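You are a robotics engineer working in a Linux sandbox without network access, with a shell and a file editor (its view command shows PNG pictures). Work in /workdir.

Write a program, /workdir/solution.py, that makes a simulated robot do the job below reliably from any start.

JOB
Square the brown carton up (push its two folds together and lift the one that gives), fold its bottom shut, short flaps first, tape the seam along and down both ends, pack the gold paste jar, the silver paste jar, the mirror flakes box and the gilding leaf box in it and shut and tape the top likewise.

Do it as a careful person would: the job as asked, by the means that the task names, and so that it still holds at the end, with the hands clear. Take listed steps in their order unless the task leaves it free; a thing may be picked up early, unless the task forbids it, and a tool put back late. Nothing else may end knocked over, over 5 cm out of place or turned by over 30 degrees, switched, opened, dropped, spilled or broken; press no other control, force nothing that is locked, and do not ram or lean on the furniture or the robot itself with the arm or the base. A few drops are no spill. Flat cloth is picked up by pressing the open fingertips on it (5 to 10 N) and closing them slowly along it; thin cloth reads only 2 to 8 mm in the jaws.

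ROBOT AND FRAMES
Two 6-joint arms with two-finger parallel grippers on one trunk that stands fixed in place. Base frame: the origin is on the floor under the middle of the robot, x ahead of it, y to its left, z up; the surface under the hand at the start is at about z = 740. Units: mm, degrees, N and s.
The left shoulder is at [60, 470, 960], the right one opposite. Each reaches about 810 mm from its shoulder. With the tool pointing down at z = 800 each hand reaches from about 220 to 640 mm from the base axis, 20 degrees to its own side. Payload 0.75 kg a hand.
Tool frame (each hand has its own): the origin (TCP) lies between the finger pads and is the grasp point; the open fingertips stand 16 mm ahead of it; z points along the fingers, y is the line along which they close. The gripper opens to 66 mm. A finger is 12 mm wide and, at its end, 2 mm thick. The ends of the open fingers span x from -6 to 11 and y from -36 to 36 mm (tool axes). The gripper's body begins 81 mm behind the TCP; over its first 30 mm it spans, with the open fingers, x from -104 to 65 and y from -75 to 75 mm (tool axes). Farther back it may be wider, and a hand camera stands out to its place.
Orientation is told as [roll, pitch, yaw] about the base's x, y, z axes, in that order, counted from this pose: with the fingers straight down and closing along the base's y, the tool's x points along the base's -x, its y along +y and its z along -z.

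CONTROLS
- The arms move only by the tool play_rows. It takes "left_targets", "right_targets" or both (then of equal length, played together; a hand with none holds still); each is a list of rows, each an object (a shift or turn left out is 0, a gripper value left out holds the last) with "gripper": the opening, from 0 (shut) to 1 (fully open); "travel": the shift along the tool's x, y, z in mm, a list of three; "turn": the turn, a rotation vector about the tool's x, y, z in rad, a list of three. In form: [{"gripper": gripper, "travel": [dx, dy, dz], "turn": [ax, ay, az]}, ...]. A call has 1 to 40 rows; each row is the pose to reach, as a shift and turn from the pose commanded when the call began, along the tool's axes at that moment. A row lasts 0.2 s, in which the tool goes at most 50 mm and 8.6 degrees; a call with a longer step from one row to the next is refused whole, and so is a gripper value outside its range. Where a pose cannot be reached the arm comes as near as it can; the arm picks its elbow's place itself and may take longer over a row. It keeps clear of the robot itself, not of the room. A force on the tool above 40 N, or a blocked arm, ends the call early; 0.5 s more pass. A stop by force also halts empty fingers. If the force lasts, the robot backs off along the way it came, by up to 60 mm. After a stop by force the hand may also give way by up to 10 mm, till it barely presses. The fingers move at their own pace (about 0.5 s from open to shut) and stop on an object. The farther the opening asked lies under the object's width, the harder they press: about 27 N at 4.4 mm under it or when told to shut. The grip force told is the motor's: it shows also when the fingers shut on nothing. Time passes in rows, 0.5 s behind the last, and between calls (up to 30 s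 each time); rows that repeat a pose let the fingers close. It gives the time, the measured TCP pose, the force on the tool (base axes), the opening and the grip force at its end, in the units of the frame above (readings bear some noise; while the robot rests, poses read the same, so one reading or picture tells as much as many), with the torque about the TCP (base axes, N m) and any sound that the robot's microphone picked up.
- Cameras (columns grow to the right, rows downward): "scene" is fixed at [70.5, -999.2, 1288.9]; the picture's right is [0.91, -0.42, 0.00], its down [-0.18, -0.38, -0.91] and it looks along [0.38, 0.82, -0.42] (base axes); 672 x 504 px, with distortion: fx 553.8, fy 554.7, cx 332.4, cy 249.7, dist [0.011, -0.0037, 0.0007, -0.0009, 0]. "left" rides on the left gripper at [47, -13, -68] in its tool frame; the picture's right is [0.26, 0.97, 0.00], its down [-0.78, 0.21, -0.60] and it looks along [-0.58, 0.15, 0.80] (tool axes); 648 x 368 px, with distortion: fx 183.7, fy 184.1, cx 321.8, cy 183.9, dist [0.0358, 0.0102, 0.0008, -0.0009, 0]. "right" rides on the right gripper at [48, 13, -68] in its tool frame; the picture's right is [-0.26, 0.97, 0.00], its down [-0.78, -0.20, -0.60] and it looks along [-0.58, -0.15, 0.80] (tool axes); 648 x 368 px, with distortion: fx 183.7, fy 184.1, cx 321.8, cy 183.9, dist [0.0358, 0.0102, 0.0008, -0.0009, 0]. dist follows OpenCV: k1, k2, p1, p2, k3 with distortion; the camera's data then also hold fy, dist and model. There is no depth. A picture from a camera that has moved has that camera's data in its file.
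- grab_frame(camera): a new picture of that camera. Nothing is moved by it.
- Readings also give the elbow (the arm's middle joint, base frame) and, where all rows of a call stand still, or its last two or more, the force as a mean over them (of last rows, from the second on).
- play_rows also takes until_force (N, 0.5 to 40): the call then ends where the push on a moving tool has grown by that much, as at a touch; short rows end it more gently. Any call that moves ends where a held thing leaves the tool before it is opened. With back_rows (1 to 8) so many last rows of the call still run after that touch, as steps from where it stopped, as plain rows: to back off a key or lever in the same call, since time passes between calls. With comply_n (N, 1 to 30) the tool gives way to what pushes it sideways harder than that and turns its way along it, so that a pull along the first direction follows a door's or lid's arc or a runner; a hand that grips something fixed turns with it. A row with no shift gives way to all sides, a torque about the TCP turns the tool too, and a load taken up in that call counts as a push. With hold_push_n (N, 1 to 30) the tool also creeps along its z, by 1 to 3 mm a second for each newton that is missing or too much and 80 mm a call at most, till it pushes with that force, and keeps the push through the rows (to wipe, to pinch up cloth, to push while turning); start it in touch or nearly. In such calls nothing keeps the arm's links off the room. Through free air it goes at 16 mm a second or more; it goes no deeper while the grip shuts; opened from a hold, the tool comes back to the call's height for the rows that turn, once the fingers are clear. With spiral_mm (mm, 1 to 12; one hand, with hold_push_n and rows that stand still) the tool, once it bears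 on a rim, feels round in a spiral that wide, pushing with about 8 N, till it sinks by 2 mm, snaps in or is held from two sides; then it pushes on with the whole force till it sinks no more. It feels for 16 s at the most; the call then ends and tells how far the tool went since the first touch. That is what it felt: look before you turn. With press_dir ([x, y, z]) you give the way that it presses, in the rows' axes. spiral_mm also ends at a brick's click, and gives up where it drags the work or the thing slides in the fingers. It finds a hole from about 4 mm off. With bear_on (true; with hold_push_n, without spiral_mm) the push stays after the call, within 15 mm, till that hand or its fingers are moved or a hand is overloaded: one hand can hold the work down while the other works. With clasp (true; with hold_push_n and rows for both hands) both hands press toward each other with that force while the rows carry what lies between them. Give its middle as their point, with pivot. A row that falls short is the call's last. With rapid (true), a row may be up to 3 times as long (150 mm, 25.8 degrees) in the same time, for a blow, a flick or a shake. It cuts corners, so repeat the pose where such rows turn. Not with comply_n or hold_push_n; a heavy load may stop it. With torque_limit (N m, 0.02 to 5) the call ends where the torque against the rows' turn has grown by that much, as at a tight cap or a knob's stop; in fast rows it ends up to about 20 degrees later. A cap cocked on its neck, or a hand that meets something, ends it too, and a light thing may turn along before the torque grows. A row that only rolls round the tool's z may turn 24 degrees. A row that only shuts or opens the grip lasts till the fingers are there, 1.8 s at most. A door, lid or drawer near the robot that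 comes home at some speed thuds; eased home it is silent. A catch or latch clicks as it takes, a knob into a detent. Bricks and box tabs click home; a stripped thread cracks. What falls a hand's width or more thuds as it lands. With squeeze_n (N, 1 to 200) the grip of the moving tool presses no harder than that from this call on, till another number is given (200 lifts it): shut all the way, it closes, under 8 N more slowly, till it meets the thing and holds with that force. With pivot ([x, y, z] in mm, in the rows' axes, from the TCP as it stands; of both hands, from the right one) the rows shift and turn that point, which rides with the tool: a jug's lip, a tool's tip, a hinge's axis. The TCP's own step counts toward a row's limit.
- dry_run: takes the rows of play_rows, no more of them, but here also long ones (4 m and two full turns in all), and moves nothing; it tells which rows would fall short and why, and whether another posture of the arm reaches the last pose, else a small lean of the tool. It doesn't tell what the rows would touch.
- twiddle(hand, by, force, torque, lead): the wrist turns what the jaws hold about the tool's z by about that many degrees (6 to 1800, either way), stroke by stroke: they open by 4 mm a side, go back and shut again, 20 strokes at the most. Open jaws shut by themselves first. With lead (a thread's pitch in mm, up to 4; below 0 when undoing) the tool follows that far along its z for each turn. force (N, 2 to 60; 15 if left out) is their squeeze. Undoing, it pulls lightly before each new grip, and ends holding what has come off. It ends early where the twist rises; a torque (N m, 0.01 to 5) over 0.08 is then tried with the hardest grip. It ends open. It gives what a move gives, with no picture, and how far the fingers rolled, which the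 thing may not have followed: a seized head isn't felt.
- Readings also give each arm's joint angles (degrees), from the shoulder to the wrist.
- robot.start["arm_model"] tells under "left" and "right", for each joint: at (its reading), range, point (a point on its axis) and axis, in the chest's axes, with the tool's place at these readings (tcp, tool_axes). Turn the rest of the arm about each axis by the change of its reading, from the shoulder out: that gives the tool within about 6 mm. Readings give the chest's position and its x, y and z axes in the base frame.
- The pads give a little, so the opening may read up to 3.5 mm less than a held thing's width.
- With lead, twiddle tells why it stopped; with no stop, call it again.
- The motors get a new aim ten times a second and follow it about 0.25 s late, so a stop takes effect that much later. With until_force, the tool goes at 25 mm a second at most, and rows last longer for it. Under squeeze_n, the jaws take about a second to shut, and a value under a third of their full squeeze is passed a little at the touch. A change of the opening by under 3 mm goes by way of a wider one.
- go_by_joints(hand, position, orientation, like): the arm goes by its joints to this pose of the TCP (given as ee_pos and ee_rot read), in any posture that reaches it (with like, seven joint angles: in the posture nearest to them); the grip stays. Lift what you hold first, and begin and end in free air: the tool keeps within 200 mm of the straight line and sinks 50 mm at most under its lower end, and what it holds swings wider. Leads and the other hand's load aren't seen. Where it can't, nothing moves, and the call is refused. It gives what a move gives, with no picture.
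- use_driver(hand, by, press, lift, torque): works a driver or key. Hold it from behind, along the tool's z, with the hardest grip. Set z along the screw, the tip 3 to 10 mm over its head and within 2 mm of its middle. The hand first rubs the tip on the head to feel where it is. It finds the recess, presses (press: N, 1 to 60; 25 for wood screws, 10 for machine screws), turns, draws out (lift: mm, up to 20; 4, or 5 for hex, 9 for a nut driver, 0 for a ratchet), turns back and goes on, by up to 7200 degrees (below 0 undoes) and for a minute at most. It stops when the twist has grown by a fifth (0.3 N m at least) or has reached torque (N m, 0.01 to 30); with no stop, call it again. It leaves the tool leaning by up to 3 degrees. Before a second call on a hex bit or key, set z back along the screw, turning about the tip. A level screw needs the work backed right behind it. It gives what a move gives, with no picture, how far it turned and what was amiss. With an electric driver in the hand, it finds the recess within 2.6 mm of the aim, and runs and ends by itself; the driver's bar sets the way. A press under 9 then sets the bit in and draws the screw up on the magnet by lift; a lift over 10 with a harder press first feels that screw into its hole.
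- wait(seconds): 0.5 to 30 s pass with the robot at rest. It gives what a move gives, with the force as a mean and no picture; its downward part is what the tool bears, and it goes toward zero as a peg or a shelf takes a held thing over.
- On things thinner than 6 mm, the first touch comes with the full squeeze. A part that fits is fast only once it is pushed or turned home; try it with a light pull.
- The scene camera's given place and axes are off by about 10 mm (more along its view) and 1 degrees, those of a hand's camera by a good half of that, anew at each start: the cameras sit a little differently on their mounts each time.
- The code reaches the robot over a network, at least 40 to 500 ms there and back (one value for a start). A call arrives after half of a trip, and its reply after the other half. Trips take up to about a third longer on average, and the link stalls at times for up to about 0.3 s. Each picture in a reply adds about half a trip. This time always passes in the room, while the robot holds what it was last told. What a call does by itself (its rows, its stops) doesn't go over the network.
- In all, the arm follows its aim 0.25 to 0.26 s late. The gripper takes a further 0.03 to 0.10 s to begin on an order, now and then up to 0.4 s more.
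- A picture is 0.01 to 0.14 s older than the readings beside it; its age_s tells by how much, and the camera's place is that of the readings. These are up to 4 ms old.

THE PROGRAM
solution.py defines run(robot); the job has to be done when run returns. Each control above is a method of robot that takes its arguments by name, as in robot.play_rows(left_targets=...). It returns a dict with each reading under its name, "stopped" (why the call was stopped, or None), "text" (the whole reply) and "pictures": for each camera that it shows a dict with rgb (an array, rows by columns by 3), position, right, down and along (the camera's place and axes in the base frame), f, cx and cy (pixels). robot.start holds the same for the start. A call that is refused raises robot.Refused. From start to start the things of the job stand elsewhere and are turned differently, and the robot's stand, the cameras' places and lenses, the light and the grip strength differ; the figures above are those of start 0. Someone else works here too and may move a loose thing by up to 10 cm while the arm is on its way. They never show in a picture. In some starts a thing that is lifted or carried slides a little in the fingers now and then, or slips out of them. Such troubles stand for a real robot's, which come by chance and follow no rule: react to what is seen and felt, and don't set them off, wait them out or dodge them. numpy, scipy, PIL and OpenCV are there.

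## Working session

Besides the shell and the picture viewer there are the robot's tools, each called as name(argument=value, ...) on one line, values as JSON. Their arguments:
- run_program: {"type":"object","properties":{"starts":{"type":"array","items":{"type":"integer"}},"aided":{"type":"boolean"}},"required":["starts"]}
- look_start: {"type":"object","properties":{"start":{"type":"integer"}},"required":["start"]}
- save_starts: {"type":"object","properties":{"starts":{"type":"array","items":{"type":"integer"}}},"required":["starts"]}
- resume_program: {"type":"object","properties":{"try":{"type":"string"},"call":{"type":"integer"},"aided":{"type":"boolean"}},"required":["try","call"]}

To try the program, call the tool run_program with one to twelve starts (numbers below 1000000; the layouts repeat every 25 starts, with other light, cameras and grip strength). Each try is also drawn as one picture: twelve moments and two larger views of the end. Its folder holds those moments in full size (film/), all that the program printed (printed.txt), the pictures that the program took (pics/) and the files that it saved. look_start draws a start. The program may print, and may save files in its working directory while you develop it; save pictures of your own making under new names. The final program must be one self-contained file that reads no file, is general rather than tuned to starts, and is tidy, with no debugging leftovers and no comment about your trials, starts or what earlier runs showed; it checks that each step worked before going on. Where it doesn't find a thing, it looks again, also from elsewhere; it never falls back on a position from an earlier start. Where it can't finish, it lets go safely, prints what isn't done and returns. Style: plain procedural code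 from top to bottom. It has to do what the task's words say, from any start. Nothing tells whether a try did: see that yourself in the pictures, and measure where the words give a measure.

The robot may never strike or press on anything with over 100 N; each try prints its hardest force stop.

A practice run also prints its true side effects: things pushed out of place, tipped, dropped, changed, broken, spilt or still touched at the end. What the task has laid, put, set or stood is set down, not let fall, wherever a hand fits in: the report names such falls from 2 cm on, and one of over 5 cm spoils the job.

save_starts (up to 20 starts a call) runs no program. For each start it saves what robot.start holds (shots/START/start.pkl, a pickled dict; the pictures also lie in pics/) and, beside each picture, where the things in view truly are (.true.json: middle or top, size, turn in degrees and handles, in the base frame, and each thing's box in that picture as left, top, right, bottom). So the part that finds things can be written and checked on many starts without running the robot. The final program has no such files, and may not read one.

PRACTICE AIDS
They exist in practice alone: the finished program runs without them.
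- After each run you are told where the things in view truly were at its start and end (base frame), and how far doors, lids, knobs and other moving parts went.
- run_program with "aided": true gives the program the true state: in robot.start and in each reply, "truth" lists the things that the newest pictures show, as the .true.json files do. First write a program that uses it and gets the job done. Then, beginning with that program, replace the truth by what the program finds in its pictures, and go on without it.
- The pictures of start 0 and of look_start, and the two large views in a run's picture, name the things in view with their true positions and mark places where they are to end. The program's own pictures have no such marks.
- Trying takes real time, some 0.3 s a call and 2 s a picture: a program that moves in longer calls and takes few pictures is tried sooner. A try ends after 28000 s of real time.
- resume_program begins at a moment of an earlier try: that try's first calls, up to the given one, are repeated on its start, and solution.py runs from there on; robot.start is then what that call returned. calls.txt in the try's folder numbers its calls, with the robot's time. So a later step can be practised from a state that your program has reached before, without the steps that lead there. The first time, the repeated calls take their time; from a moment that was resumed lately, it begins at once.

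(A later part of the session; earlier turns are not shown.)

run_program(starts=[402,405,410,411,412,415,416,417,418,419])

```text
start 402: the program ran to its end; ended at 1014 s after 525 calls; force stops 0; side effects: none; picture: runs/071_start402/film.png
truly, at the start (base frame, mm): brown carton middle [356.0, -129.0, 742.0], turned -99.0 degrees; gold paste jar middle [399.0, 54.0, 758.0], turned 35.0 degrees; brown carton inside top [317.0, -122.0, 813.0], turned -99.0 degrees; silver paste jar middle [325.0, 143.0, 758.0], turned 152.0 degrees; mirror flakes box middle [587.0, 32.0, 757.0], turned -8.0 degrees; gilding leaf box middle [578.0, 155.0, 754.0], turned -120.0 degrees; brown carton left wall middle [361.0, -99.0, 748.0], turned to 2.0 degrees (shut 90.0, open 0.0); brown carton left bottom flap middle [285.0, -86.0, 748.0], turned to 0.0 degrees (shut 90.0, open 0.0); brown carton front bottom flap middle [276.0, -115.0, 742.0], turned to 0.0 degrees (shut 90.0, open 0.0); brown carton left top flap middle [437.0, -112.0, 748.0], turned to 0.0 degrees (shut 90.0, open 0.0); brown carton back wall middle [333.0, -267.0, 751.0], turned to 178.0 degrees (shut 90.0, open 0.0); brown carton back bottom flap middle [253.0, -253.0, 751.0], turned to 0.0 degrees (shut 90.0, open 0.0); brown carton front top flap middle [436.0, -142.0, 742.0], turned to 0.0 degrees (shut 90.0, open 0.0); brown carton back top flap middle [413.0, -280.0, 751.0], turned to 0.0 degrees (shut 90.0, open 0.0)
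truly, at the end (base frame, mm): brown carton middle [384.0, 36.0, 787.0], turned -13.0 degrees; red tape gun middle [444.0, -528.0, 769.0], turned 0.0 degrees; brown carton back wall middle [351.0, -104.0, 787.0], turned to 89.7 degrees (shut 90.0, open 0.0); brown carton back top flap middle [359.0, -69.0, 833.0], turned to 90.1 degrees (shut 90.0, open 0.0); brown carton right top flap middle [432.0, -48.0, 829.0], turned to 90.0 degrees (shut 90.0, open 0.0); brown carton left top flap middle [303.0, -20.0, 829.0], turned to 90.0 degrees (shut 90.0, open 0.0); brown carton front top flap middle [376.0, 1.0, 833.0], turned to 90.3 degrees (shut 90.0, open 0.0); brown carton right wall middle [467.0, -57.0, 787.0], turned to 90.3 degrees (shut 90.0, open 0.0); brown carton left wall middle [268.0, -12.0, 787.0], turned to 90.3 degrees (shut 90.0, open 0.0)
truly, parts that move: brown carton left wall turns from 90 (shut) to 0 (open) degrees: 2 at the start, 2 to 135 on the way, 90.3 at the end; brown carton left bottom flap turns from 90 (shut) to 0 (open) degrees: 0 at the start, 0 to 151.6 on the way, 89.7 at the end; brown carton front bottom flap turns from 90 (shut) to 0 (open) degrees: 0 at the start, 0 to 90.4 on the way, 90 at the end; brown carton left top flap turns from 90 (shut) to 0 (open) degrees: 0 at the start, 0 to 131.2 on the way, 90 at the end; brown carton back wall turns from 90 (shut) to 0 (open) degrees: 178 at the start, 45 to 178 on the way, 89.7 at the end; brown carton back bottom flap turns from 90 (shut) to 0 (open) degrees: 0 at the start, -8.9 to 90.4 on the way, 90 at the end; brown carton front top flap turns from 90 (shut) to 0 (open) degrees: 0 at the start, -95.6 to 90.3 on the way, 90.3 at the end; brown carton back top flap turns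 from 90 (shut) to 0 (open) degrees: 0 at the start, -100.8 to 90.3 on the way, 90.1 at the end

start 405: the program ran to its end; ended at 942 s after 518 calls; force stops 0; side effects: none; picture: runs/071_start405/film.png
truly, at the start (base frame, mm): gold paste jar middle [514.0, 111.0, 758.0], turned 76.0 degrees; brown carton inside top [310.0, -123.0, 813.0], turned -85.0 degrees; silver paste jar middle [278.0, 116.0, 758.0], turned 64.0 degrees; mirror flakes box middle [611.0, 84.0, 757.0], turned 2.0 degrees; gilding leaf box middle [560.0, -101.0, 754.0], turned -116.0 degrees; brown carton back wall middle [362.0, -259.0, 751.0], turned to 178.0 degrees (shut 90.0, open 0.0); brown carton back bottom flap middle [281.0, -266.0, 751.0], turned to 0.0 degrees (shut 90.0, open 0.0); brown carton back top flap middle [443.0, -252.0, 751.0], turned to 0.0 degrees (shut 90.0, open 0.0); brown carton front bottom flap middle [269.0, -126.0, 742.0], turned to 0.0 degrees (shut 90.0, open 0.0); brown carton left wall middle [347.0, -90.0, 748.0], turned to 2.0 degrees (shut 90.0, open 0.0); brown carton left bottom flap middle [270.0, -96.0, 748.0], turned to 0.0 degrees (shut 90.0, open 0.0); brown carton front top flap middle [431.0, -113.0, 742.0], turned to 0.0 degrees (shut 90.0, open 0.0); brown carton left top flap middle [424.0, -83.0, 748.0], turned to 0.0 degrees (shut 90.0, open 0.0); red tape gun middle [450.0, -538.0, 769.0], turned 3.0 degrees
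truly, at the end (base frame, mm): brown carton middle [396.0, 36.0, 787.0], turned -15.0 degrees; red tape gun middle [456.0, -540.0, 769.0], turned 3.0 degrees; brown carton back wall middle [358.0, -102.0, 787.0], turned to 89.4 degrees (shut 90.0, open 0.0); brown carton back top flap middle [367.0, -68.0, 833.0], turned to 90.0 degrees (shut 90.0, open 0.0); brown carton right top flap middle [441.0, -49.0, 829.0], turned to 90.0 degrees (shut 90.0, open 0.0); brown carton left top flap middle [313.0, -17.0, 829.0], turned to 90.0 degrees (shut 90.0, open 0.0); brown carton front top flap middle [387.0, 2.0, 833.0], turned to 90.3 degrees (shut 90.0, open 0.0); brown carton left wall middle [278.0, -7.0, 787.0], turned to 90.6 degrees (shut 90.0, open 0.0)
truly, parts that move: brown carton back wall turns from 90 (shut) to 0 (open) degrees: 178 at the start, 45 to 178 on the way, 89.4 at the end; brown carton back bottom flap turns from 90 (shut) to 0 (open) degrees: 0 at the start, -8.1 to 90.4 on the way, 90 at the end; brown carton back top flap turns from 90 (shut) to 0 (open) degrees: 0 at the start, -102.3 to 90.3 on the way, 90 at the end; brown carton front bottom flap turns from 90 (shut) to 0 (open) degrees: 0 at the start, -1.6 to 90.4 on the way, 90 at the end; brown carton left wall turns from 90 (shut) to 0 (open) degrees: 2 at the start, 2 to 135 on the way, 90.6 at the end; brown carton left bottom flap turns from 90 (shut) to 0 (open) degrees: 0 at the start, 0 to 151.2 on the way, 89.7 at the end; brown carton front top flap turns from 90 (shut) to 0 (open) degrees: 0 at the start, -95.3 to 90.3 on the way, 90.3 at the end; brown carton left top flap turns from 90 (shut) to 0 (open) degrees: 0 at the start, 0 to 123.7 on the way, 90 at the end

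start 410: the program ran to its end; ended at 929 s after 541 calls; force stops 0; side effects: none; picture: runs/071_start410/film.png
truly, at the start (base frame, mm): brown carton middle [395.0, -96.0, 742.0], turned -75.0 degrees; gold paste jar middle [622.0, 70.0, 758.0], turned -94.0 degrees; brown carton inside top [357.0, -107.0, 813.0], turned -75.0 degrees; silver paste jar middle [356.0, 73.0, 758.0], turned 31.0 degrees; mirror flakes box middle [367.0, 219.0, 757.0], turned -1.0 degrees; gilding leaf box middle [528.0, 106.0, 754.0], turned 15.0 degrees; brown carton left bottom flap middle [312.0, -88.0, 748.0], turned to 0.0 degrees (shut 90.0, open 0.0); brown carton front bottom flap middle [317.0, -118.0, 742.0], turned to 0.0 degrees (shut 90.0, open 0.0); brown carton left top flap middle [462.0, -47.0, 748.0], turned to 0.0 degrees (shut 90.0, open 0.0); brown carton left wall middle [387.0, -67.0, 748.0], turned to 2.0 degrees (shut 90.0, open 0.0); brown carton back bottom flap middle [353.0, -253.0, 751.0], turned to 0.0 degrees (shut 90.0, open 0.0); brown carton back wall middle [432.0, -231.0, 751.0], turned to 178.0 degrees (shut 90.0, open 0.0); brown carton front top flap middle [474.0, -75.0, 742.0], turned to 0.0 degrees (shut 90.0, open 0.0); brown carton right bottom flap middle [365.0, -281.0, 744.0], turned to -0.0 degrees (shut 90.0, open 0.0); brown carton right wall middle [440.0, -261.0, 744.0], turned to 2.0 degrees (shut 90.0, open 0.0); brown carton back top flap middle [510.0, -210.0, 751.0], turned to 0.0 degrees (shut 90.0, open 0.0)
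truly, at the end (base frame, mm): brown carton middle [375.0, 42.0, 787.0], turned -12.0 degrees; red tape gun middle [453.0, -460.0, 769.0], turned 22.0 degrees; brown carton back wall middle [346.0, -98.0, 787.0], turned to 90.8 degrees (shut 90.0, open 0.0); brown carton back top flap middle [354.0, -63.0, 833.0], turned to 90.1 degrees (shut 90.0, open 0.0); brown carton right top flap middle [425.0, -43.0, 829.0], turned to 90.0 degrees (shut 90.0, open 0.0); brown carton left top flap middle [296.0, -13.0, 829.0], turned to 90.0 degrees (shut 90.0, open 0.0); brown carton front top flap middle [368.0, 8.0, 833.0], turned to 90.3 degrees (shut 90.0, open 0.0); brown carton back bottom flap middle [354.0, -63.0, 742.0], turned to 90.0 degrees (shut 90.0, open 0.0); brown carton right wall middle [460.0, -50.0, 787.0], turned to 89.2 degrees (shut 90.0, open 0.0); brown carton left wall middle [261.0, -6.0, 787.0], turned to 89.2 degrees (shut 90.0, open 0.0)
truly, parts that move: brown carton left bottom flap turns from 90 (shut) to 0 (open) degrees: 0 at the start, 0 to 152.3 on the way, 89.7 at the end; brown carton front bottom flap turns from 90 (shut) to 0 (open) degrees: 0 at the start, -2.3 to 90.4 on the way, 90 at the end; brown carton left top flap turns from 90 (shut) to 0 (open) degrees: 0 at the start, 0 to 129.5 on the way, 90 at the end; brown carton left wall turns from 90 (shut) to 0 (open) degrees: 2 at the start, 2 to 135 on the way, 89.2 at the end; brown carton back bottom flap turns from 90 (shut) to 0 (open) degrees: 0 at the start, -8.5 to 90.3 on the way, 90 at the end; brown carton back wall turns from 90 (shut) to 0 (open) degrees: 178 at the start, 45 to 178 on the way, 90.8 at the end; brown carton front top flap turns from 90 (shut)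 to 0 (open) degrees: 0 at the start, -96.8 to 90.3 on the way, 90.3 at the end; brown carton right bottom flap turns from 90 (shut) to 0 (open) degrees: -0 at the start, -0 to 154.5 on the way, 89.7 at the end

start 411: the program ran to its end; ended at 996 s after 539 calls; force stops 0; side effects: none; picture: runs/071_start411/film.png
truly, at the start (base frame, mm): brown carton middle [406.0, -83.0, 742.0], turned -37.0 degrees; gold paste jar middle [437.0, 130.0, 758.0], turned -61.0 degrees; brown carton inside top [382.0, -115.0, 813.0], turned -37.0 degrees; silver paste jar middle [317.0, 242.0, 758.0], turned 62.0 degrees; mirror flakes box middle [636.0, 163.0, 757.0], turned -32.0 degrees; gilding leaf box middle [496.0, 259.0, 754.0], turned 168.0 degrees; brown carton left bottom flap middle [335.0, -127.0, 748.0], turned to 0.0 degrees (shut 90.0, open 0.0); brown carton front bottom flap middle [357.0, -148.0, 742.0], turned to 0.0 degrees (shut 90.0, open 0.0); brown carton left wall middle [382.0, -65.0, 748.0], turned to 2.0 degrees (shut 90.0, open 0.0); brown carton left top flap middle [428.0, -3.0, 748.0], turned to 0.0 degrees (shut 90.0, open 0.0); brown carton back bottom flap middle [469.0, -232.0, 751.0], turned to 0.0 degrees (shut 90.0, open 0.0); brown carton front top flap middle [455.0, -18.0, 742.0], turned to 0.0 degrees (shut 90.0, open 0.0); brown carton back wall middle [518.0, -167.0, 751.0], turned to 178.0 degrees (shut 90.0, open 0.0); brown carton right bottom flap middle [495.0, -247.0, 744.0], turned to -0.0 degrees (shut 90.0, open 0.0); brown carton back top flap middle [567.0, -102.0, 751.0], turned to 0.0 degrees (shut 90.0, open 0.0); red tape gun middle [426.0, -405.0, 769.0], turned 14.0 degrees
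truly, at the end (base frame, mm): brown carton middle [396.0, 35.0, 787.0], turned -13.0 degrees; red tape gun middle [433.0, -405.0, 769.0], turned 15.0 degrees; brown carton back wall middle [362.0, -105.0, 787.0], turned to 89.2 degrees (shut 90.0, open 0.0); brown carton back top flap middle [370.0, -70.0, 833.0], turned to 90.1 degrees (shut 90.0, open 0.0); brown carton left top flap middle [315.0, -21.0, 829.0], turned to 90.0 degrees (shut 90.0, open 0.0); brown carton back bottom flap middle [370.0, -70.0, 742.0], turned to 90.0 degrees (shut 90.0, open 0.0); brown carton front top flap middle [388.0, 0.0, 833.0], turned to 90.3 degrees (shut 90.0, open 0.0); brown carton right wall middle [478.0, -58.0, 787.0], turned to 90.8 degrees (shut 90.0, open 0.0); brown carton left wall middle [280.0, -12.0, 787.0], turned to 90.8 degrees (shut 90.0, open 0.0); mirror ring middle [430.0, -695.0, 744.0], turned -90.0 degrees
truly, parts that move: brown carton left bottom flap turns from 90 (shut) to 0 (open) degrees: 0 at the start, 0 to 154.2 on the way, 89.7 at the end; brown carton front bottom flap turns from 90 (shut) to 0 (open) degrees: 0 at the start, 0 to 90.3 on the way, 90 at the end; brown carton left wall turns from 90 (shut) to 0 (open) degrees: 2 at the start, 2 to 135 on the way, 90.8 at the end; brown carton left top flap turns from 90 (shut) to 0 (open) degrees: 0 at the start, 0 to 131.2 on the way, 90 at the end; brown carton back bottom flap turns from 90 (shut) to 0 (open) degrees: 0 at the start, -10.5 to 90.4 on the way, 90 at the end; brown carton front top flap turns from 90 (shut) to 0 (open) degrees: 0 at the start, -90.5 to 90.3 on the way, 90.3 at the end; brown carton back wall turns from 90 (shut) to 0 (open) degrees: 178 at the start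, 45 to 178 on the way, 89.2 at the end; brown carton right bottom flap turns from 90 (shut) to 0 (open) degrees: -0 at the start, -0.2 to 154.5 on the way, 89.7 at the end

start 412: the program ran to its end; ended at 1285 s after 676 calls; force stops 2, the hardest at 40 N; side effects: none; picture: runs/071_start412/film.png
truly, at the start (base frame, mm): brown carton middle [446.0, -203.0, 742.0], turned -70.0 degrees; gold paste jar middle [365.0, 151.0, 758.0], turned 120.0 degrees; brown carton inside top [408.0, -217.0, 813.0], turned -70.0 degrees; silver paste jar middle [492.0, 133.0, 758.0], turned 171.0 degrees; mirror flakes box middle [492.0, 27.0, 757.0], turned -150.0 degrees; gilding leaf box middle [605.0, 34.0, 754.0], turned 72.0 degrees; brown carton left bottom flap middle [363.0, -201.0, 748.0], turned to 0.0 degrees (shut 90.0, open 0.0); brown carton front bottom flap middle [369.0, -231.0, 742.0], turned to 0.0 degrees (shut 90.0, open 0.0); brown carton left wall middle [435.0, -175.0, 748.0], turned to 2.0 degrees (shut 90.0, open 0.0); brown carton back bottom flap middle [417.0, -363.0, 751.0], turned to 0.0 degrees (shut 90.0, open 0.0); brown carton back wall middle [493.0, -335.0, 751.0], turned to 178.0 degrees (shut 90.0, open 0.0); brown carton right bottom flap middle [430.0, -390.0, 744.0], turned to -0.0 degrees (shut 90.0, open 0.0); brown carton left top flap middle [508.0, -149.0, 748.0], turned to 0.0 degrees (shut 90.0, open 0.0); brown carton front top flap middle [522.0, -176.0, 742.0], turned to 0.0 degrees (shut 90.0, open 0.0); brown carton back top flap middle [570.0, -307.0, 751.0], turned to 0.0 degrees (shut 90.0, open 0.0); red tape gun middle [483.0, -522.0, 769.0], turned 15.0 degrees
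truly, at the end (base frame, mm): brown carton middle [377.0, 37.0, 787.0], turned -11.0 degrees; gold paste jar middle [423.0, -87.0, 765.0], turned 82.0 degrees; red tape gun middle [519.0, -449.0, 769.0], turned 123.0 degrees; brown carton back top flap middle [355.0, -78.0, 857.0], turned to 48.4 degrees (shut 90.0, open 0.0); brown carton back wall middle [350.0, -104.0, 787.0], turned to 90.1 degrees (shut 90.0, open 0.0); brown carton right top flap middle [428.0, -46.0, 831.0], turned to 86.6 degrees (shut 90.0, open 0.0); brown carton front top flap middle [372.0, 10.0, 856.0], turned to 49.1 degrees (shut 90.0, open 0.0); brown carton left top flap middle [298.0, -21.0, 831.0], turned to 86.7 degrees (shut 90.0, open 0.0); brown carton right wall middle [463.0, -53.0, 787.0], turned to 89.9 degrees (shut 90.0, open 0.0); brown carton left wall middle [263.0, -14.0, 787.0], turned to 89.9 degrees (shut 90.0, open 0.0)
truly, parts that move: brown carton left bottom flap turns from 90 (shut) to 0 (open) degrees: 0 at the start, 0 to 154.8 on the way, 89.7 at the end; brown carton front bottom flap turns from 90 (shut) to 0 (open) degrees: 0 at the start, -1.8 to 90.5 on the way, 90 at the end; brown carton left wall turns from 90 (shut) to 0 (open) degrees: 2 at the start, 2 to 135 on the way, 89.9 at the end; brown carton back bottom flap turns from 90 (shut) to 0 (open) degrees: 0 at the start, -10.5 to 90.5 on the way, 90 at the end; brown carton back wall turns from 90 (shut) to 0 (open) degrees: 178 at the start, 45 to 178 on the way, 90.1 at the end; brown carton right bottom flap turns from 90 (shut) to 0 (open) degrees: -0 at the start, -0 to 153.1 on the way, 89.7 at the end; brown carton left top flap turns from 90 (shut) to 0 (open) degrees: 0 at the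 start, 0 to 131.1 on the way, 86.7 at the end; brown carton front top flap turns from 90 (shut) to 0 (open) degrees: 0 at the start, -97.1 to 90.3 on the way, 49.1 at the end
Stopped: stopped in row 18 (right hand): the force on the tool passed its limit at 40 N (the readings are from after the stop); the commanded pose is now the measured one. Not done: tape the top.

start 415: the program ran to its end; ended at 1066 s after 592 calls; force stops 0; side effects: none; picture: runs/071_start415/film.png
truly, at the start (base frame, mm): brown carton middle [361.0, -93.0, 742.0], turned -103.0 degrees; gold paste jar middle [306.0, 98.0, 758.0], turned -125.0 degrees; brown carton inside top [322.0, -84.0, 813.0], turned -103.0 degrees; silver paste jar middle [406.0, 68.0, 758.0], turned -105.0 degrees; mirror flakes box middle [576.0, 169.0, 757.0], turned -172.0 degrees; gilding leaf box middle [598.0, -18.0, 754.0], turned 166.0 degrees; brown carton back wall middle [330.0, -229.0, 751.0], turned to 178.0 degrees (shut 90.0, open 0.0); brown carton back top flap middle [409.0, -247.0, 751.0], turned to 0.0 degrees (shut 90.0, open 0.0); brown carton left bottom flap middle [292.0, -46.0, 748.0], turned to 0.0 degrees (shut 90.0, open 0.0); brown carton left wall middle [368.0, -63.0, 748.0], turned to 2.0 degrees (shut 90.0, open 0.0); brown carton back bottom flap middle [251.0, -211.0, 751.0], turned to 0.0 degrees (shut 90.0, open 0.0); brown carton front top flap middle [440.0, -111.0, 742.0], turned to 0.0 degrees (shut 90.0, open 0.0); brown carton front bottom flap middle [282.0, -75.0, 742.0], turned to 0.0 degrees (shut 90.0, open 0.0); brown carton left top flap middle [443.0, -81.0, 748.0], turned to 0.0 degrees (shut 90.0, open 0.0); red tape gun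 middle [425.0, -416.0, 769.0], turned 2.0 degrees
truly, at the end (base frame, mm): brown carton middle [379.0, 45.0, 787.0], turned -14.0 degrees; red tape gun middle [431.0, -425.0, 769.0], turned -3.0 degrees; brown carton back wall middle [344.0, -94.0, 787.0], turned to 89.5 degrees (shut 90.0, open 0.0); brown carton back top flap middle [352.0, -60.0, 833.0], turned to 90.2 degrees (shut 90.0, open 0.0); brown carton left top flap middle [297.0, -10.0, 829.0], turned to 90.0 degrees (shut 90.0, open 0.0); brown carton front top flap middle [371.0, 10.0, 833.0], turned to 90.3 degrees (shut 90.0, open 0.0); brown carton left wall middle [263.0, -1.0, 787.0], turned to 90.5 degrees (shut 90.0, open 0.0)
truly, parts that move: brown carton back wall turns from 90 (shut) to 0 (open) degrees: 178 at the start, 45 to 178 on the way, 89.5 at the end; brown carton back top flap turns from 90 (shut) to 0 (open) degrees: 0 at the start, -99.7 to 90.4 on the way, 90.2 at the end; brown carton left bottom flap turns from 90 (shut) to 0 (open) degrees: 0 at the start, 0 to 150.5 on the way, 89.7 at the end; brown carton left wall turns from 90 (shut) to 0 (open) degrees: 2 at the start, 2 to 135 on the way, 90.5 at the end; brown carton back bottom flap turns from 90 (shut) to 0 (open) degrees: 0 at the start, -8.4 to 90.4 on the way, 90 at the end; brown carton front top flap turns from 90 (shut) to 0 (open) degrees: 0 at the start, -93 to 90.3 on the way, 90.3 at the end; brown carton front bottom flap turns from 90 (shut) to 0 (open) degrees: 0 at the start, -0.1 to 90.4 on the way, 90 at the end; brown carton left top flap turns from 90 (shut) to 0 (open) degrees: 0 at the start, 0 to 125.1 on the way, 90 at the end

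start 416: the program ran to its end; ended at 950 s after 529 calls; force stops 0; side effects: none; picture: runs/071_start416/film.png
truly, at the start (base frame, mm): brown carton middle [371.0, -129.0, 742.0], turned -69.0 degrees; gold paste jar middle [306.0, 206.0, 758.0], turned -113.0 degrees; brown carton inside top [334.0, -143.0, 813.0], turned -69.0 degrees; silver paste jar middle [565.0, 169.0, 758.0], turned 111.0 degrees; mirror flakes box middle [337.0, 93.0, 757.0], turned 121.0 degrees; gilding leaf box middle [454.0, 64.0, 754.0], turned 109.0 degrees; brown carton left bottom flap middle [288.0, -128.0, 748.0], turned to 0.0 degrees (shut 90.0, open 0.0); brown carton left wall middle [360.0, -101.0, 748.0], turned to 2.0 degrees (shut 90.0, open 0.0); brown carton front bottom flap middle [295.0, -158.0, 742.0], turned to 0.0 degrees (shut 90.0, open 0.0); brown carton left top flap middle [433.0, -73.0, 748.0], turned to 0.0 degrees (shut 90.0, open 0.0); brown carton back bottom flap middle [345.0, -289.0, 751.0], turned to 0.0 degrees (shut 90.0, open 0.0); brown carton back wall middle [421.0, -260.0, 751.0], turned to 178.0 degrees (shut 90.0, open 0.0); brown carton front top flap middle [447.0, -100.0, 742.0], turned to 0.0 degrees (shut 90.0, open 0.0); brown carton right bottom flap middle [359.0, -315.0, 744.0], turned to -0.0 degrees (shut 90.0, open 0.0); brown carton right wall middle [432.0, -288.0, 744.0], turned to 2.0 degrees (shut 90.0, open 0.0); brown carton back top flap middle [497.0, -231.0, 751.0], turned to 0.0 degrees (shut 90.0, open 0.0)
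truly, at the end (base frame, mm): brown carton middle [378.0, 34.0, 787.0], turned -12.0 degrees; red tape gun middle [457.0, -489.0, 769.0], turned 3.0 degrees; brown carton back wall middle [349.0, -107.0, 787.0], turned to 90.2 degrees (shut 90.0, open 0.0); brown carton back top flap middle [357.0, -72.0, 833.0], turned to 90.0 degrees (shut 90.0, open 0.0); brown carton right top flap middle [429.0, -50.0, 829.0], turned to 90.0 degrees (shut 90.0, open 0.0); brown carton left top flap middle [299.0, -23.0, 829.0], turned to 90.0 degrees (shut 90.0, open 0.0); brown carton back bottom flap middle [357.0, -72.0, 742.0], turned to 90.0 degrees (shut 90.0, open 0.0); brown carton front top flap middle [371.0, -1.0, 833.0], turned to 90.3 degrees (shut 90.0, open 0.0); brown carton right wall middle [464.0, -57.0, 787.0], turned to 89.8 degrees (shut 90.0, open 0.0); brown carton left wall middle [264.0, -16.0, 787.0], turned to 89.8 degrees (shut 90.0, open 0.0)
truly, parts that move: brown carton left bottom flap turns from 90 (shut) to 0 (open) degrees: 0 at the start, 0 to 153.6 on the way, 89.7 at the end; brown carton left wall turns from 90 (shut) to 0 (open) degrees: 2 at the start, 2 to 135 on the way, 89.8 at the end; brown carton front bottom flap turns from 90 (shut) to 0 (open) degrees: 0 at the start, -0.8 to 90.4 on the way, 90 at the end; brown carton left top flap turns from 90 (shut) to 0 (open) degrees: 0 at the start, 0 to 130.6 on the way, 90 at the end; brown carton back bottom flap turns from 90 (shut) to 0 (open) degrees: 0 at the start, -9.9 to 90.4 on the way, 90 at the end; brown carton back wall turns from 90 (shut) to 0 (open) degrees: 178 at the start, 45 to 178 on the way, 90.2 at the end; brown carton front top flap turns from 90 (shut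) to 0 (open) degrees: 0 at the start, -99.9 to 90.4 on the way, 90.3 at the end; brown carton right bottom flap turns from 90 (shut) to 0 (open) degrees: -0 at the start, -0 to 152.7 on the way, 89.7 at the end

start 417: the program ran to its end; ended at 1237 s after 606 calls; force stops 0; side effects: none; picture: runs/071_start417/film.png
truly, at the start (base frame, mm): brown carton middle [407.0, -251.0, 742.0], turned -60.0 degrees; gold paste jar middle [606.0, 37.0, 758.0], turned -129.0 degrees; brown carton inside top [372.0, -270.0, 813.0], turned -60.0 degrees; silver paste jar middle [477.0, 50.0, 758.0], turned -117.0 degrees; mirror flakes box middle [387.0, 71.0, 757.0], turned -84.0 degrees; gilding leaf box middle [432.0, -75.0, 754.0], turned 170.0 degrees; brown carton left bottom flap middle [325.0, -263.0, 748.0], turned to 0.0 degrees (shut 90.0, open 0.0); brown carton front bottom flap middle [336.0, -291.0, 742.0], turned to 0.0 degrees (shut 90.0, open 0.0); brown carton back bottom flap middle [406.0, -412.0, 751.0], turned to 0.0 degrees (shut 90.0, open 0.0); brown carton left wall middle [392.0, -225.0, 748.0], turned to 2.0 degrees (shut 90.0, open 0.0); brown carton back wall middle [476.0, -372.0, 751.0], turned to 178.0 degrees (shut 90.0, open 0.0); brown carton right bottom flap middle [424.0, -437.0, 744.0], turned to -0.0 degrees (shut 90.0, open 0.0); brown carton right wall middle [491.0, -398.0, 744.0], turned to 2.0 degrees (shut 90.0, open 0.0); brown carton left top flap middle [459.0, -186.0, 748.0], turned to 0.0 degrees (shut 90.0, open 0.0); brown carton front top flap middle [477.0, -210.0, 742.0], turned to 0.0 degrees (shut 90.0, open 0.0); brown carton back top flap middle [547.0, -332.0, 751.0], turned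 to 0.0 degrees (shut 90.0, open 0.0)
truly, at the end (base frame, mm): brown carton middle [393.0, 42.0, 787.0], turned -14.0 degrees; brown carton back wall middle [360.0, -97.0, 787.0], turned to 90.8 degrees (shut 90.0, open 0.0); brown carton back top flap middle [369.0, -63.0, 833.0], turned to 90.0 degrees (shut 90.0, open 0.0); brown carton right top flap middle [441.0, -44.0, 829.0], turned to 90.0 degrees (shut 90.0, open 0.0); brown carton left top flap middle [312.0, -11.0, 829.0], turned to 90.0 degrees (shut 90.0, open 0.0); red tape gun middle [509.0, -591.0, 769.0], turned 4.0 degrees; brown carton front top flap middle [384.0, 8.0, 833.0], turned to 90.3 degrees (shut 90.0, open 0.0); brown carton right wall middle [475.0, -53.0, 787.0], turned to 89.2 degrees (shut 90.0, open 0.0); brown carton left wall middle [278.0, -3.0, 787.0], turned to 89.2 degrees (shut 90.0, open 0.0)
truly, parts that move: brown carton left bottom flap turns from 90 (shut) to 0 (open) degrees: 0 at the start, 0 to 153.9 on the way, 89.8 at the end; brown carton front bottom flap turns from 90 (shut) to 0 (open) degrees: 0 at the start, 0 to 90.4 on the way, 90 at the end; brown carton back bottom flap turns from 90 (shut) to 0 (open) degrees: 0 at the start, -9.6 to 90.5 on the way, 90 at the end; brown carton left wall turns from 90 (shut) to 0 (open) degrees: 2 at the start, 2 to 135 on the way, 89.2 at the end; brown carton back wall turns from 90 (shut) to 0 (open) degrees: 178 at the start, 45 to 178 on the way, 90.8 at the end; brown carton right bottom flap turns from 90 (shut) to 0 (open) degrees: -0 at the start, -0 to 154.1 on the way, 89.7 at the end; brown carton right wall turns from 90 (shut) to 0 (open) degrees: 2 at the start, 2 to 135 on the way, 89.2 at the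 end; brown carton left top flap turns from 90 (shut) to 0 (open) degrees: 0 at the start, 0 to 118.4 on the way, 90 at the end

start 418: the program ran to its end; ended at 748 s after 422 calls; force stops 1, the hardest at 40 N; side effects: none; picture: runs/071_start418/film.png
truly, at the start (base frame, mm): brown carton middle [431.0, -283.0, 742.0], turned -62.0 degrees; gold paste jar middle [350.0, -65.0, 758.0], turned 168.0 degrees; brown carton inside top [397.0, -302.0, 813.0], turned -62.0 degrees; silver paste jar middle [467.0, -95.0, 758.0], turned 41.0 degrees; mirror flakes box middle [619.0, -156.0, 757.0], turned -67.0 degrees; gilding leaf box middle [578.0, 51.0, 754.0], turned -100.0 degrees; brown carton back bottom flap middle [426.0, -445.0, 751.0], turned to 0.0 degrees (shut 90.0, open 0.0); brown carton right bottom flap middle [444.0, -470.0, 744.0], turned to -0.0 degrees (shut 90.0, open 0.0); brown carton back wall middle [498.0, -407.0, 751.0], turned to 178.0 degrees (shut 90.0, open 0.0); brown carton right wall middle [512.0, -433.0, 744.0], turned to 2.0 degrees (shut 90.0, open 0.0); brown carton front bottom flap middle [360.0, -322.0, 742.0], turned to 0.0 degrees (shut 90.0, open 0.0); brown carton left bottom flap middle [349.0, -294.0, 748.0], turned to 0.0 degrees (shut 90.0, open 0.0); brown carton back top flap middle [569.0, -368.0, 751.0], turned to 0.0 degrees (shut 90.0, open 0.0); brown carton left wall middle [417.0, -257.0, 748.0], turned to 2.0 degrees (shut 90.0, open 0.0); red tape gun middle [510.0, -608.0, 769.0], turned 15.0 degrees; brown carton front top flap middle [503.0, -245.0, 742.0], turned to 0.0 degrees (shut 90.0, open 0.0)
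truly, at the end (base frame, mm): gold paste jar middle [650.0, -340.0, 758.0], turned 126.0 degrees; brown carton inside top [382.0, -31.0, 896.0], turned 168.0 degrees; silver paste jar middle [611.0, -261.0, 758.0], turned 19.0 degrees; mirror flakes box middle [619.0, -156.0, 757.0], turned -67.0 degrees; gilding leaf box middle [542.0, 83.0, 754.0], turned -94.0 degrees; brown carton back wall middle [366.0, -101.0, 856.0], turned to 90.6 degrees (shut 90.0, open 0.0); brown carton back bottom flap middle [373.0, -66.0, 902.0], turned to 89.9 degrees (shut 90.0, open 0.0); brown carton back top flap middle [366.0, -101.0, 775.0], turned to 0.5 degrees (shut 90.0, open 0.0); brown carton left bottom flap middle [446.0, -45.0, 898.0], turned to 90.0 degrees (shut 90.0, open 0.0); brown carton front bottom flap middle [390.0, 4.0, 902.0], turned to 90.3 degrees (shut 90.0, open 0.0); brown carton left wall middle [481.0, -53.0, 856.0], turned to 89.4 degrees (shut 90.0, open 0.0); brown carton right wall middle [282.0, -9.0, 856.0], turned to 89.4 degrees (shut 90.0, open 0.0); red tape gun middle [487.0, -649.0, 769.0], turned 39.0 degrees; brown carton left top flap middle [481.0, -53.0, 779.0], turned to 0.0 degrees (shut 90.0, open 0.0); brown carton right top flap middle [282.0, -9.0, 779.0], turned to 0.0 degrees (shut 90.0, open 0.0)
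truly, parts that move: brown carton back bottom flap turns from 90 (shut) to 0 (open) degrees: 0 at the start, -9.4 to 90.3 on the way, 89.9 at the end; brown carton right bottom flap turns from 90 (shut) to 0 (open) degrees: -0 at the start, -0 to 152.3 on the way, 90 at the end; brown carton back wall turns from 90 (shut) to 0 (open) degrees: 178 at the start, 45 to 178 on the way, 90.6 at the end; brown carton right wall turns from 90 (shut) to 0 (open) degrees: 2 at the start, 2 to 135 on the way, 89.4 at the end; brown carton front bottom flap turns from 90 (shut) to 0 (open) degrees: 0 at the start, -2.8 to 90.3 on the way, 90.3 at the end; brown carton left bottom flap turns from 90 (shut) to 0 (open) degrees: 0 at the start, 0 to 155.2 on the way, 90 at the end; brown carton back top flap turns from 90 (shut) to 0 (open) degrees: 0 at the start, -0.6 to 0.6 on the way, 0.5 at the end; brown carton left wall turns from 90 (shut) to 0 (open) degrees: 2 at the start, 2 to 135 on the way, 89.4 at the end
Stopped: I can't find the tape gun. Not done: tape the bottom, turn it over, open the top, pack the gold paste jar, pack the silver paste jar, pack the mirror flakes box, pack the gilding leaf box, fold the top shut, tape the top.

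start 419: the program ran to its end; ended at 1077 s after 522 calls; force stops 0; side effects: none; picture: runs/071_start419/film.png
truly, at the start (base frame, mm): brown carton middle [446.0, -75.0, 742.0], turned -84.0 degrees; gold paste jar middle [464.0, 104.0, 758.0], turned -72.0 degrees; brown carton inside top [406.0, -80.0, 813.0], turned -84.0 degrees; silver paste jar middle [322.0, 162.0, 758.0], turned 116.0 degrees; mirror flakes box middle [536.0, 230.0, 757.0], turned -18.0 degrees; gilding leaf box middle [639.0, 115.0, 754.0], turned 107.0 degrees; brown carton left bottom flap middle [365.0, -54.0, 748.0], turned to 0.0 degrees (shut 90.0, open 0.0); brown carton front bottom flap middle [365.0, -84.0, 742.0], turned to 0.0 degrees (shut 90.0, open 0.0); brown carton left wall middle [442.0, -45.0, 748.0], turned to 2.0 degrees (shut 90.0, open 0.0); brown carton back bottom flap middle [380.0, -223.0, 751.0], turned to 0.0 degrees (shut 90.0, open 0.0); brown carton right bottom flap middle [387.0, -253.0, 744.0], turned to -0.0 degrees (shut 90.0, open 0.0); brown carton back wall middle [461.0, -214.0, 751.0], turned to 178.0 degrees (shut 90.0, open 0.0); brown carton left top flap middle [519.0, -37.0, 748.0], turned to 0.0 degrees (shut 90.0, open 0.0); brown carton front top flap middle [527.0, -66.0, 742.0], turned to 0.0 degrees (shut 90.0, open 0.0); brown carton back top flap middle [542.0, -205.0, 751.0], turned to 0.0 degrees (shut 90.0, open 0.0)
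truly, at the end (base frame, mm): brown carton middle [386.0, 36.0, 787.0], turned -12.0 degrees; red tape gun middle [432.0, -414.0, 769.0], turned 18.0 degrees; brown carton back top flap middle [360.0, -69.0, 833.0], turned to 90.1 degrees (shut 90.0, open 0.0); brown carton back wall middle [353.0, -104.0, 787.0], turned to 89.0 degrees (shut 90.0, open 0.0); brown carton left top flap middle [304.0, -21.0, 829.0], turned to 89.9 degrees (shut 90.0, open 0.0); brown carton front top flap middle [378.0, 1.0, 833.0], turned to 90.2 degrees (shut 90.0, open 0.0); brown carton left wall middle [270.0, -13.0, 787.0], turned to 91.0 degrees (shut 90.0, open 0.0)
truly, parts that move: brown carton left bottom flap turns from 90 (shut) to 0 (open) degrees: 0 at the start, 0 to 151.3 on the way, 89.7 at the end; brown carton front bottom flap turns from 90 (shut) to 0 (open) degrees: 0 at the start, 0 to 90.4 on the way, 90 at the end; brown carton left wall turns from 90 (shut) to 0 (open) degrees: 2 at the start, 2 to 135 on the way, 91 at the end; brown carton back bottom flap turns from 90 (shut) to 0 (open) degrees: 0 at the start, -10 to 90.4 on the way, 90 at the end; brown carton right bottom flap turns from 90 (shut) to 0 (open) degrees: -0 at the start, -0 to 150.2 on the way, 89.7 at the end; brown carton back wall turns from 90 (shut) to 0 (open) degrees: 178 at the start, 45 to 178 on the way, 89 at the end; brown carton left top flap turns from 90 (shut) to 0 (open) degrees: 0 at the start, 0 to 128.3 on the way, 89.9 at the end; brown carton front top flap turns from 90 (shut) to 0 (open) degrees: 0 at the start, -94.7 to 90.3 on the way, 90.2 at the end
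```

```bash
cd /workdir/runs; ls 071_start412 071_start412/film; ls 071_start412/pics | grep png | tail -40 | tr '\n' ' '; echo; tail -130 071_start412/calls.txt | cut -c1-220
```

```text
071_start412:
calls.txt
film
film.png
pics
printed.txt
solution.py

071_start412/film:
00_0s.png
01_247s.png
02_485s.png
03_725s.png
04_882s.png
05_1010s.png
06_1069s.png
07_1136s.png
08_1167s.png
09_1200s.png
10_1231s.png
11_1285s.png
640_left.png 641_scene.png 645_right.png 646_left.png 647_scene.png 649_right.png 651_right.png 652_left.png 653_scene.png 655_right.png 656_left.png 657_scene.png 660_left.png 661_right.png 662_scene.png 664_right.png 665_left.png 666_scene.png 668_right.png 669_left.png 670_scene.png 674_right.png 675_left.png 676_scene.png 678_right.png 680_right.png 681_left.png 682_scene.png 684_right.png 685_left.png 686_scene.png 689_left.png 690_right.png 691_scene.png 694_right.png 695_left.png 696_scene.png 703_right.png 704_left.png 705_scene.png 
547 1032.5 s play_rows
548 1034.7 s play_rows
549 1038.8 s play_rows
550 1039.2 s grab_frame
551 1039.7 s grab_frame
552 1040.2 s grab_frame
553 1045.8 s play_rows
554 1046.1 s grab_frame
555 1050.5 s play_rows
556 1050.9 s grab_frame
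557 1051.4 s grab_frame
558 1051.9 s grab_frame
559 1058.1 s play_rows
560 1058.5 s grab_frame
561 1059.0 s grab_frame
562 1059.5 s grab_frame
563 1062.9 s play_rows
564 1067.8 s play_rows
565 1068.1 s grab_frame
566 1068.6 s grab_frame
567 1069.2 s grab_frame
568 1072.5 s play_rows
569 1076.9 s play_rows
570 1077.3 s grab_frame
571 1077.8 s grab_frame
572 1078.3 s grab_frame
573 1084.6 s play_rows
574 1084.9 s grab_frame
575 1085.4 s grab_frame
576 1086.0 s grab_frame
577 1090.4 s play_rows
578 1092.6 s play_rows
579 1096.7 s play_rows
580 1097.1 s grab_frame
581 1097.6 s grab_frame
582 1098.1 s grab_frame
583 1103.7 s play_rows
584 1104.0 s grab_frame
585 1108.4 s play_rows
586 1108.7 s grab_frame
587 1109.2 s grab_frame
588 1109.7 s grab_frame
589 1116.0 s play_rows
590 1116.3 s grab_frame
591 1116.8 s grab_frame
592 1117.3 s grab_frame
593 1120.6 s play_rows
594 1125.5 s play_rows
595 1125.9 s grab_frame
596 1126.4 s grab_frame
597 1126.9 s grab_frame
598 1130.2 s play_rows
599 1134.7 s play_rows
600 1135.0 s grab_frame
601 1135.6 s grab_frame
602 1136.1 s grab_frame
603 1142.3 s play_rows
604 1142.7 s grab_frame
605 1143.2 s grab_frame
606 1143.7 s grab_frame
607 1148.0 s play_rows
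608 1150.3 s play_rows
609 1154.4 s play_rows
610 1154.7 s grab_frame
611 1155.2 s grab_frame
612 1155.7 s grab_frame
613 1161.3 s play_rows
614 1161.6 s grab_frame
615 1166.1 s play_rows
616 1166.4 s grab_frame
617 1166.9 s grab_frame
618 1167.4 s grab_frame
619 1173.7 s play_rows
620 1174.0 s grab_frame
621 1174.5 s grab_frame
622 1175.0 s grab_frame
623 1178.0 s play_rows
624 1182.9 s play_rows
625 1183.3 s grab_frame
626 1183.8 s grab_frame
627 1184.3 s grab_frame
628 1190.9 s play_rows
629 1191.3 s grab_frame
630 1191.8 s grab_frame
631 1192.3 s grab_frame
632 1198.5 s play_rows
633 1198.9 s grab_frame
634 1199.4 s grab_frame
635 1199.9 s grab_frame
636 1204.2 s play_rows
637 1206.5 s play_rows
638 1210.6 s play_rows
639 1211.0 s grab_frame
640 1211.5 s grab_frame
641 1212.0 s grab_frame
642 1217.5 s play_rows
643 1217.8 s grab_frame
644 1222.2 s play_rows
645 1222.5 s grab_frame
646 1223.0 s grab_frame
647 1223.6 s grab_frame
648 1229.8 s play_rows
649 1230.1 s grab_frame
650 1230.6 s grab_frame
651 1231.1 s grab_frame
652 1234.4 s play_rows
653 1239.4 s play_rows
654 1239.7 s grab_frame
655 1240.3 s grab_frame
656 1240.8 s grab_frame
657 1243.9 s play_rows
658 1248.4 s play_rows
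659 1248.7 s grab_frame
660 1249.3 s grab_frame
661 1249.8 s grab_frame
662 1255.9 s play_rows
663 1256.9 s go_by_joints
664 1258.0 s go_by_joints
665 1260.2 s play_rows
666 1262.5 s play_rows
667 1266.6 s play_rows
668 1267.0 s grab_frame
669 1267.5 s grab_frame
670 1268.0 s grab_frame
671 1273.4 s play_rows
672 1275.0 s go_by_joints
673 1276.0 s go_by_joints
674 1278.3 s play_rows
675 1280.6 s play_rows
676 1285.0 s play_rows
```

```bash
cd /workdir/dev; ls; cat mk2.sh; grep -n '^def ' ../solution.py | awk -F'[ (]' '{printf "%s%s ", $1, $2}'
```

```text
a1.py
a10.py
a11.py
a12.py
a13.py
a2.py
a3.py
a4.py
a5.py
a6.py
a7.py
a8.py
a9.py
arm.py
bak65
box.py
cam.py
crop.py
dbg.py
dbg2.py
e1.py
e10.py
e11.py
e12.py
e13.py
e14.py
e15.py
e16.py
e17.py
e18.py
e19.py
e2.py
e20.py
e21.py
e22.py
e23.py
e24.py
e25.py
e26.py
e27.py
e28.py
e29.py
e3.py
e30.py
e31.py
e32.py
e33.py
e34.py
e35.py
e36.py
e37.py
e38.py
e39.py
e4.py
e5.py
e6.py
e7.py
e8.py
e9.py
ed.py
ends.py
exp_gun.py
fin.py
final_065.py
flat.py
g1.py
go.py
h.py
hm.py
items.py
kin.py
lat.py
lat2.py
lat3.py
lay.py
lib0.py
main.py
mk.sh
mk2.sh
mock.py
mock2.py
mont.py
o.sh
off.py
old
p1.py
p2.py
p3.py
p4.py
p5.py
p6.py
p7.py
p8.py
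rd.py
room.py
see.py
t1.py
t10.py
t11.py
t12.py
t13.py
t14.py
t15.py
t16.py
t17.py
t18.py
t19.py
t2.py
t20.py
t21.py
t22.py
t23.py
t24.py
t25.py
t26.py
t27.py
t28.py
t29.py
t3.py
t30.py
t4.py
t5.py
t6.py
t7.py
t8.py
t9.py
tp.py
tp.sh
tq.py
tr.sh
tr2.py
tw.py
vis0.py
vo.py
x1.py
#!/bin/bash
# mk2.sh [LAST step] [RETRY] [resume run] [resume call] ; "final" builds the clean file
cd /workdir/dev; cat arm.py cam.py room.py see.py go.py items.py flat.py box.py main.py > ../solution.py
if [ "$1" != final ]; then
echo "LAST=${1:-99}; RETRY=${2:-0}; INSPECT=${3:-0}" >> ../solution.py; cat dbg2.py >> ../solution.py; fi
mkdir -p /tmp/mock; cd /tmp/mock; python3 -c "exec(open('/workdir/solution.py').read())" && python3 -m pyflakes /workdir/solution.py 2>/dev/null | head; wc -l /workdir/solution.py
32:defvec 36:defunit 40:defcs 44:defrot 48:defturn_of 52:defwrap 56:defframe 63:defcompose 67:definverse 71:defnudge 75:defbetween 79:defshoulder 83:defchain 97:deffk 101:defweight_torque 115:defik 131:defread_pose 136:defread_joints 142:deftrue_joints 146:defpose_at 150:defjoints_for 154:deftool 158:defaim 162:defwidth 166:defresend 172:defresync 181:defbegin 191:defpush_torque 196:defcommand 205:defsteps 209:defsend 221:defpace 227:defplay 258:defsolve 269:defmove 275:defswing_path 291:defswing 295:defhold 299:defjaws 304:defsettle 318:deftold_camera 323:defview_of 331:defcamera 337:defproject 349:defrays 355:defon_level 360:defin_picture 364:defhand_balls 373:defarm_balls 381:defbox_distance 387:defclearance 394:defarm_gap 402:defease 408:deftrace 428:defcorners 432:defblock 436:defdrum 441:defpanels 457:deflying 463:defitem_box 467:defitem_points 472:defgun_on_table 476:defgun_boxes 480:defon_table 484:defplan_gap 493:defgun_parts 497:deframp 501:defbalance_colours 513:deflikeness 539:deflookup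 544:defcone 552:defin_sight 571:defoutline 599:deflinearise 609:deflikeness_at 616:defsearch 632:defedge_offsets 648:defrefine 670:deffit 677:defset_arm 682:defcarton_parts 686:defflat_boxes 694:defcell_of 698:defplan_view 708:defmatches 725:defoblong 733:defspot_flat 738:defright_way_round 750:deffit_item 772:defspot_item 793:defmissing 803:deffit_gun 807:defspot_gun 813:defmap_table 821:defmap_clutter 827:defcalibrate 861:deftip 866:defup 870:defaway 874:defslant 879:defbearing 883:defstretch 887:defthings 892:defroute 915:deftravel 928:deflook 932:defgaze 939:deflook_at 961:defsurvey 985:deffind 1005:deffind_item 1009:deffind_missing 1020:defcarton_boxes 1028:defset_carton 1032:defset_bends 1036:deffit_carton 1042:deffind_carton 1064:defsame_place 1068:defapproach_carton 1084:defzone 1092:deffits_in 1098:defgrasp_pose 1103:defgrasps 1117:defstill_there 1123:deftake_item 1155:defplan_drag 1180:defdrag 1193:defbring_in_reach 1199:deflet_go 1209:deffree_spots 1220:defparking 1248:defput_aside 1268:defin_the_way 1272:defmake_room 1292:defkeep_room 1299:defon_flat 1303:defat_fold 1310:defon_arc 1314:defstand_up_path 1328:defsquaring_zone 1332:defflat_gap 1338:defcan_square 1352:defslide 1362:defpressing 1372:defpressing_both 1382:defplan_slide 1404:defslide_flat 1419:defraise_fold 1460:defsquare_up 1476:defstand_up 1509:defrim 1515:defon_flap 1523:defshort_flap 1528:deflong_flap 1534:defat_flaps 1538:deffold 1544:defpause 1548:deflift_off 1552:defclasp 1561:defsqueeze 1565:deftake_carton 1573:defleave_carton 1579:defflanks 1587:defcan_slide 1594:defbring_back 1610:defraise_long 1623:deffold_short 1638:defcrease_short 1652:defhold_short_and_fold_long 1670:defshut_flaps 1706:defgun_in_hand 1712:defcheck_gun 1728:defgun_grasp 1738:deftake_gun 1766:defput_gun_back 1784:defroller_at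 1793:defholding 1800:defroll 1812:defstroke 1821:deftape_far_end 1832:deftape_near_end 1841:deflay_tape 1884:deftape_seam 1900:defturn_over 1919:defsplay 1939:defpack 1994:defget_clear 2012:defattempt 2025:defrun 
```

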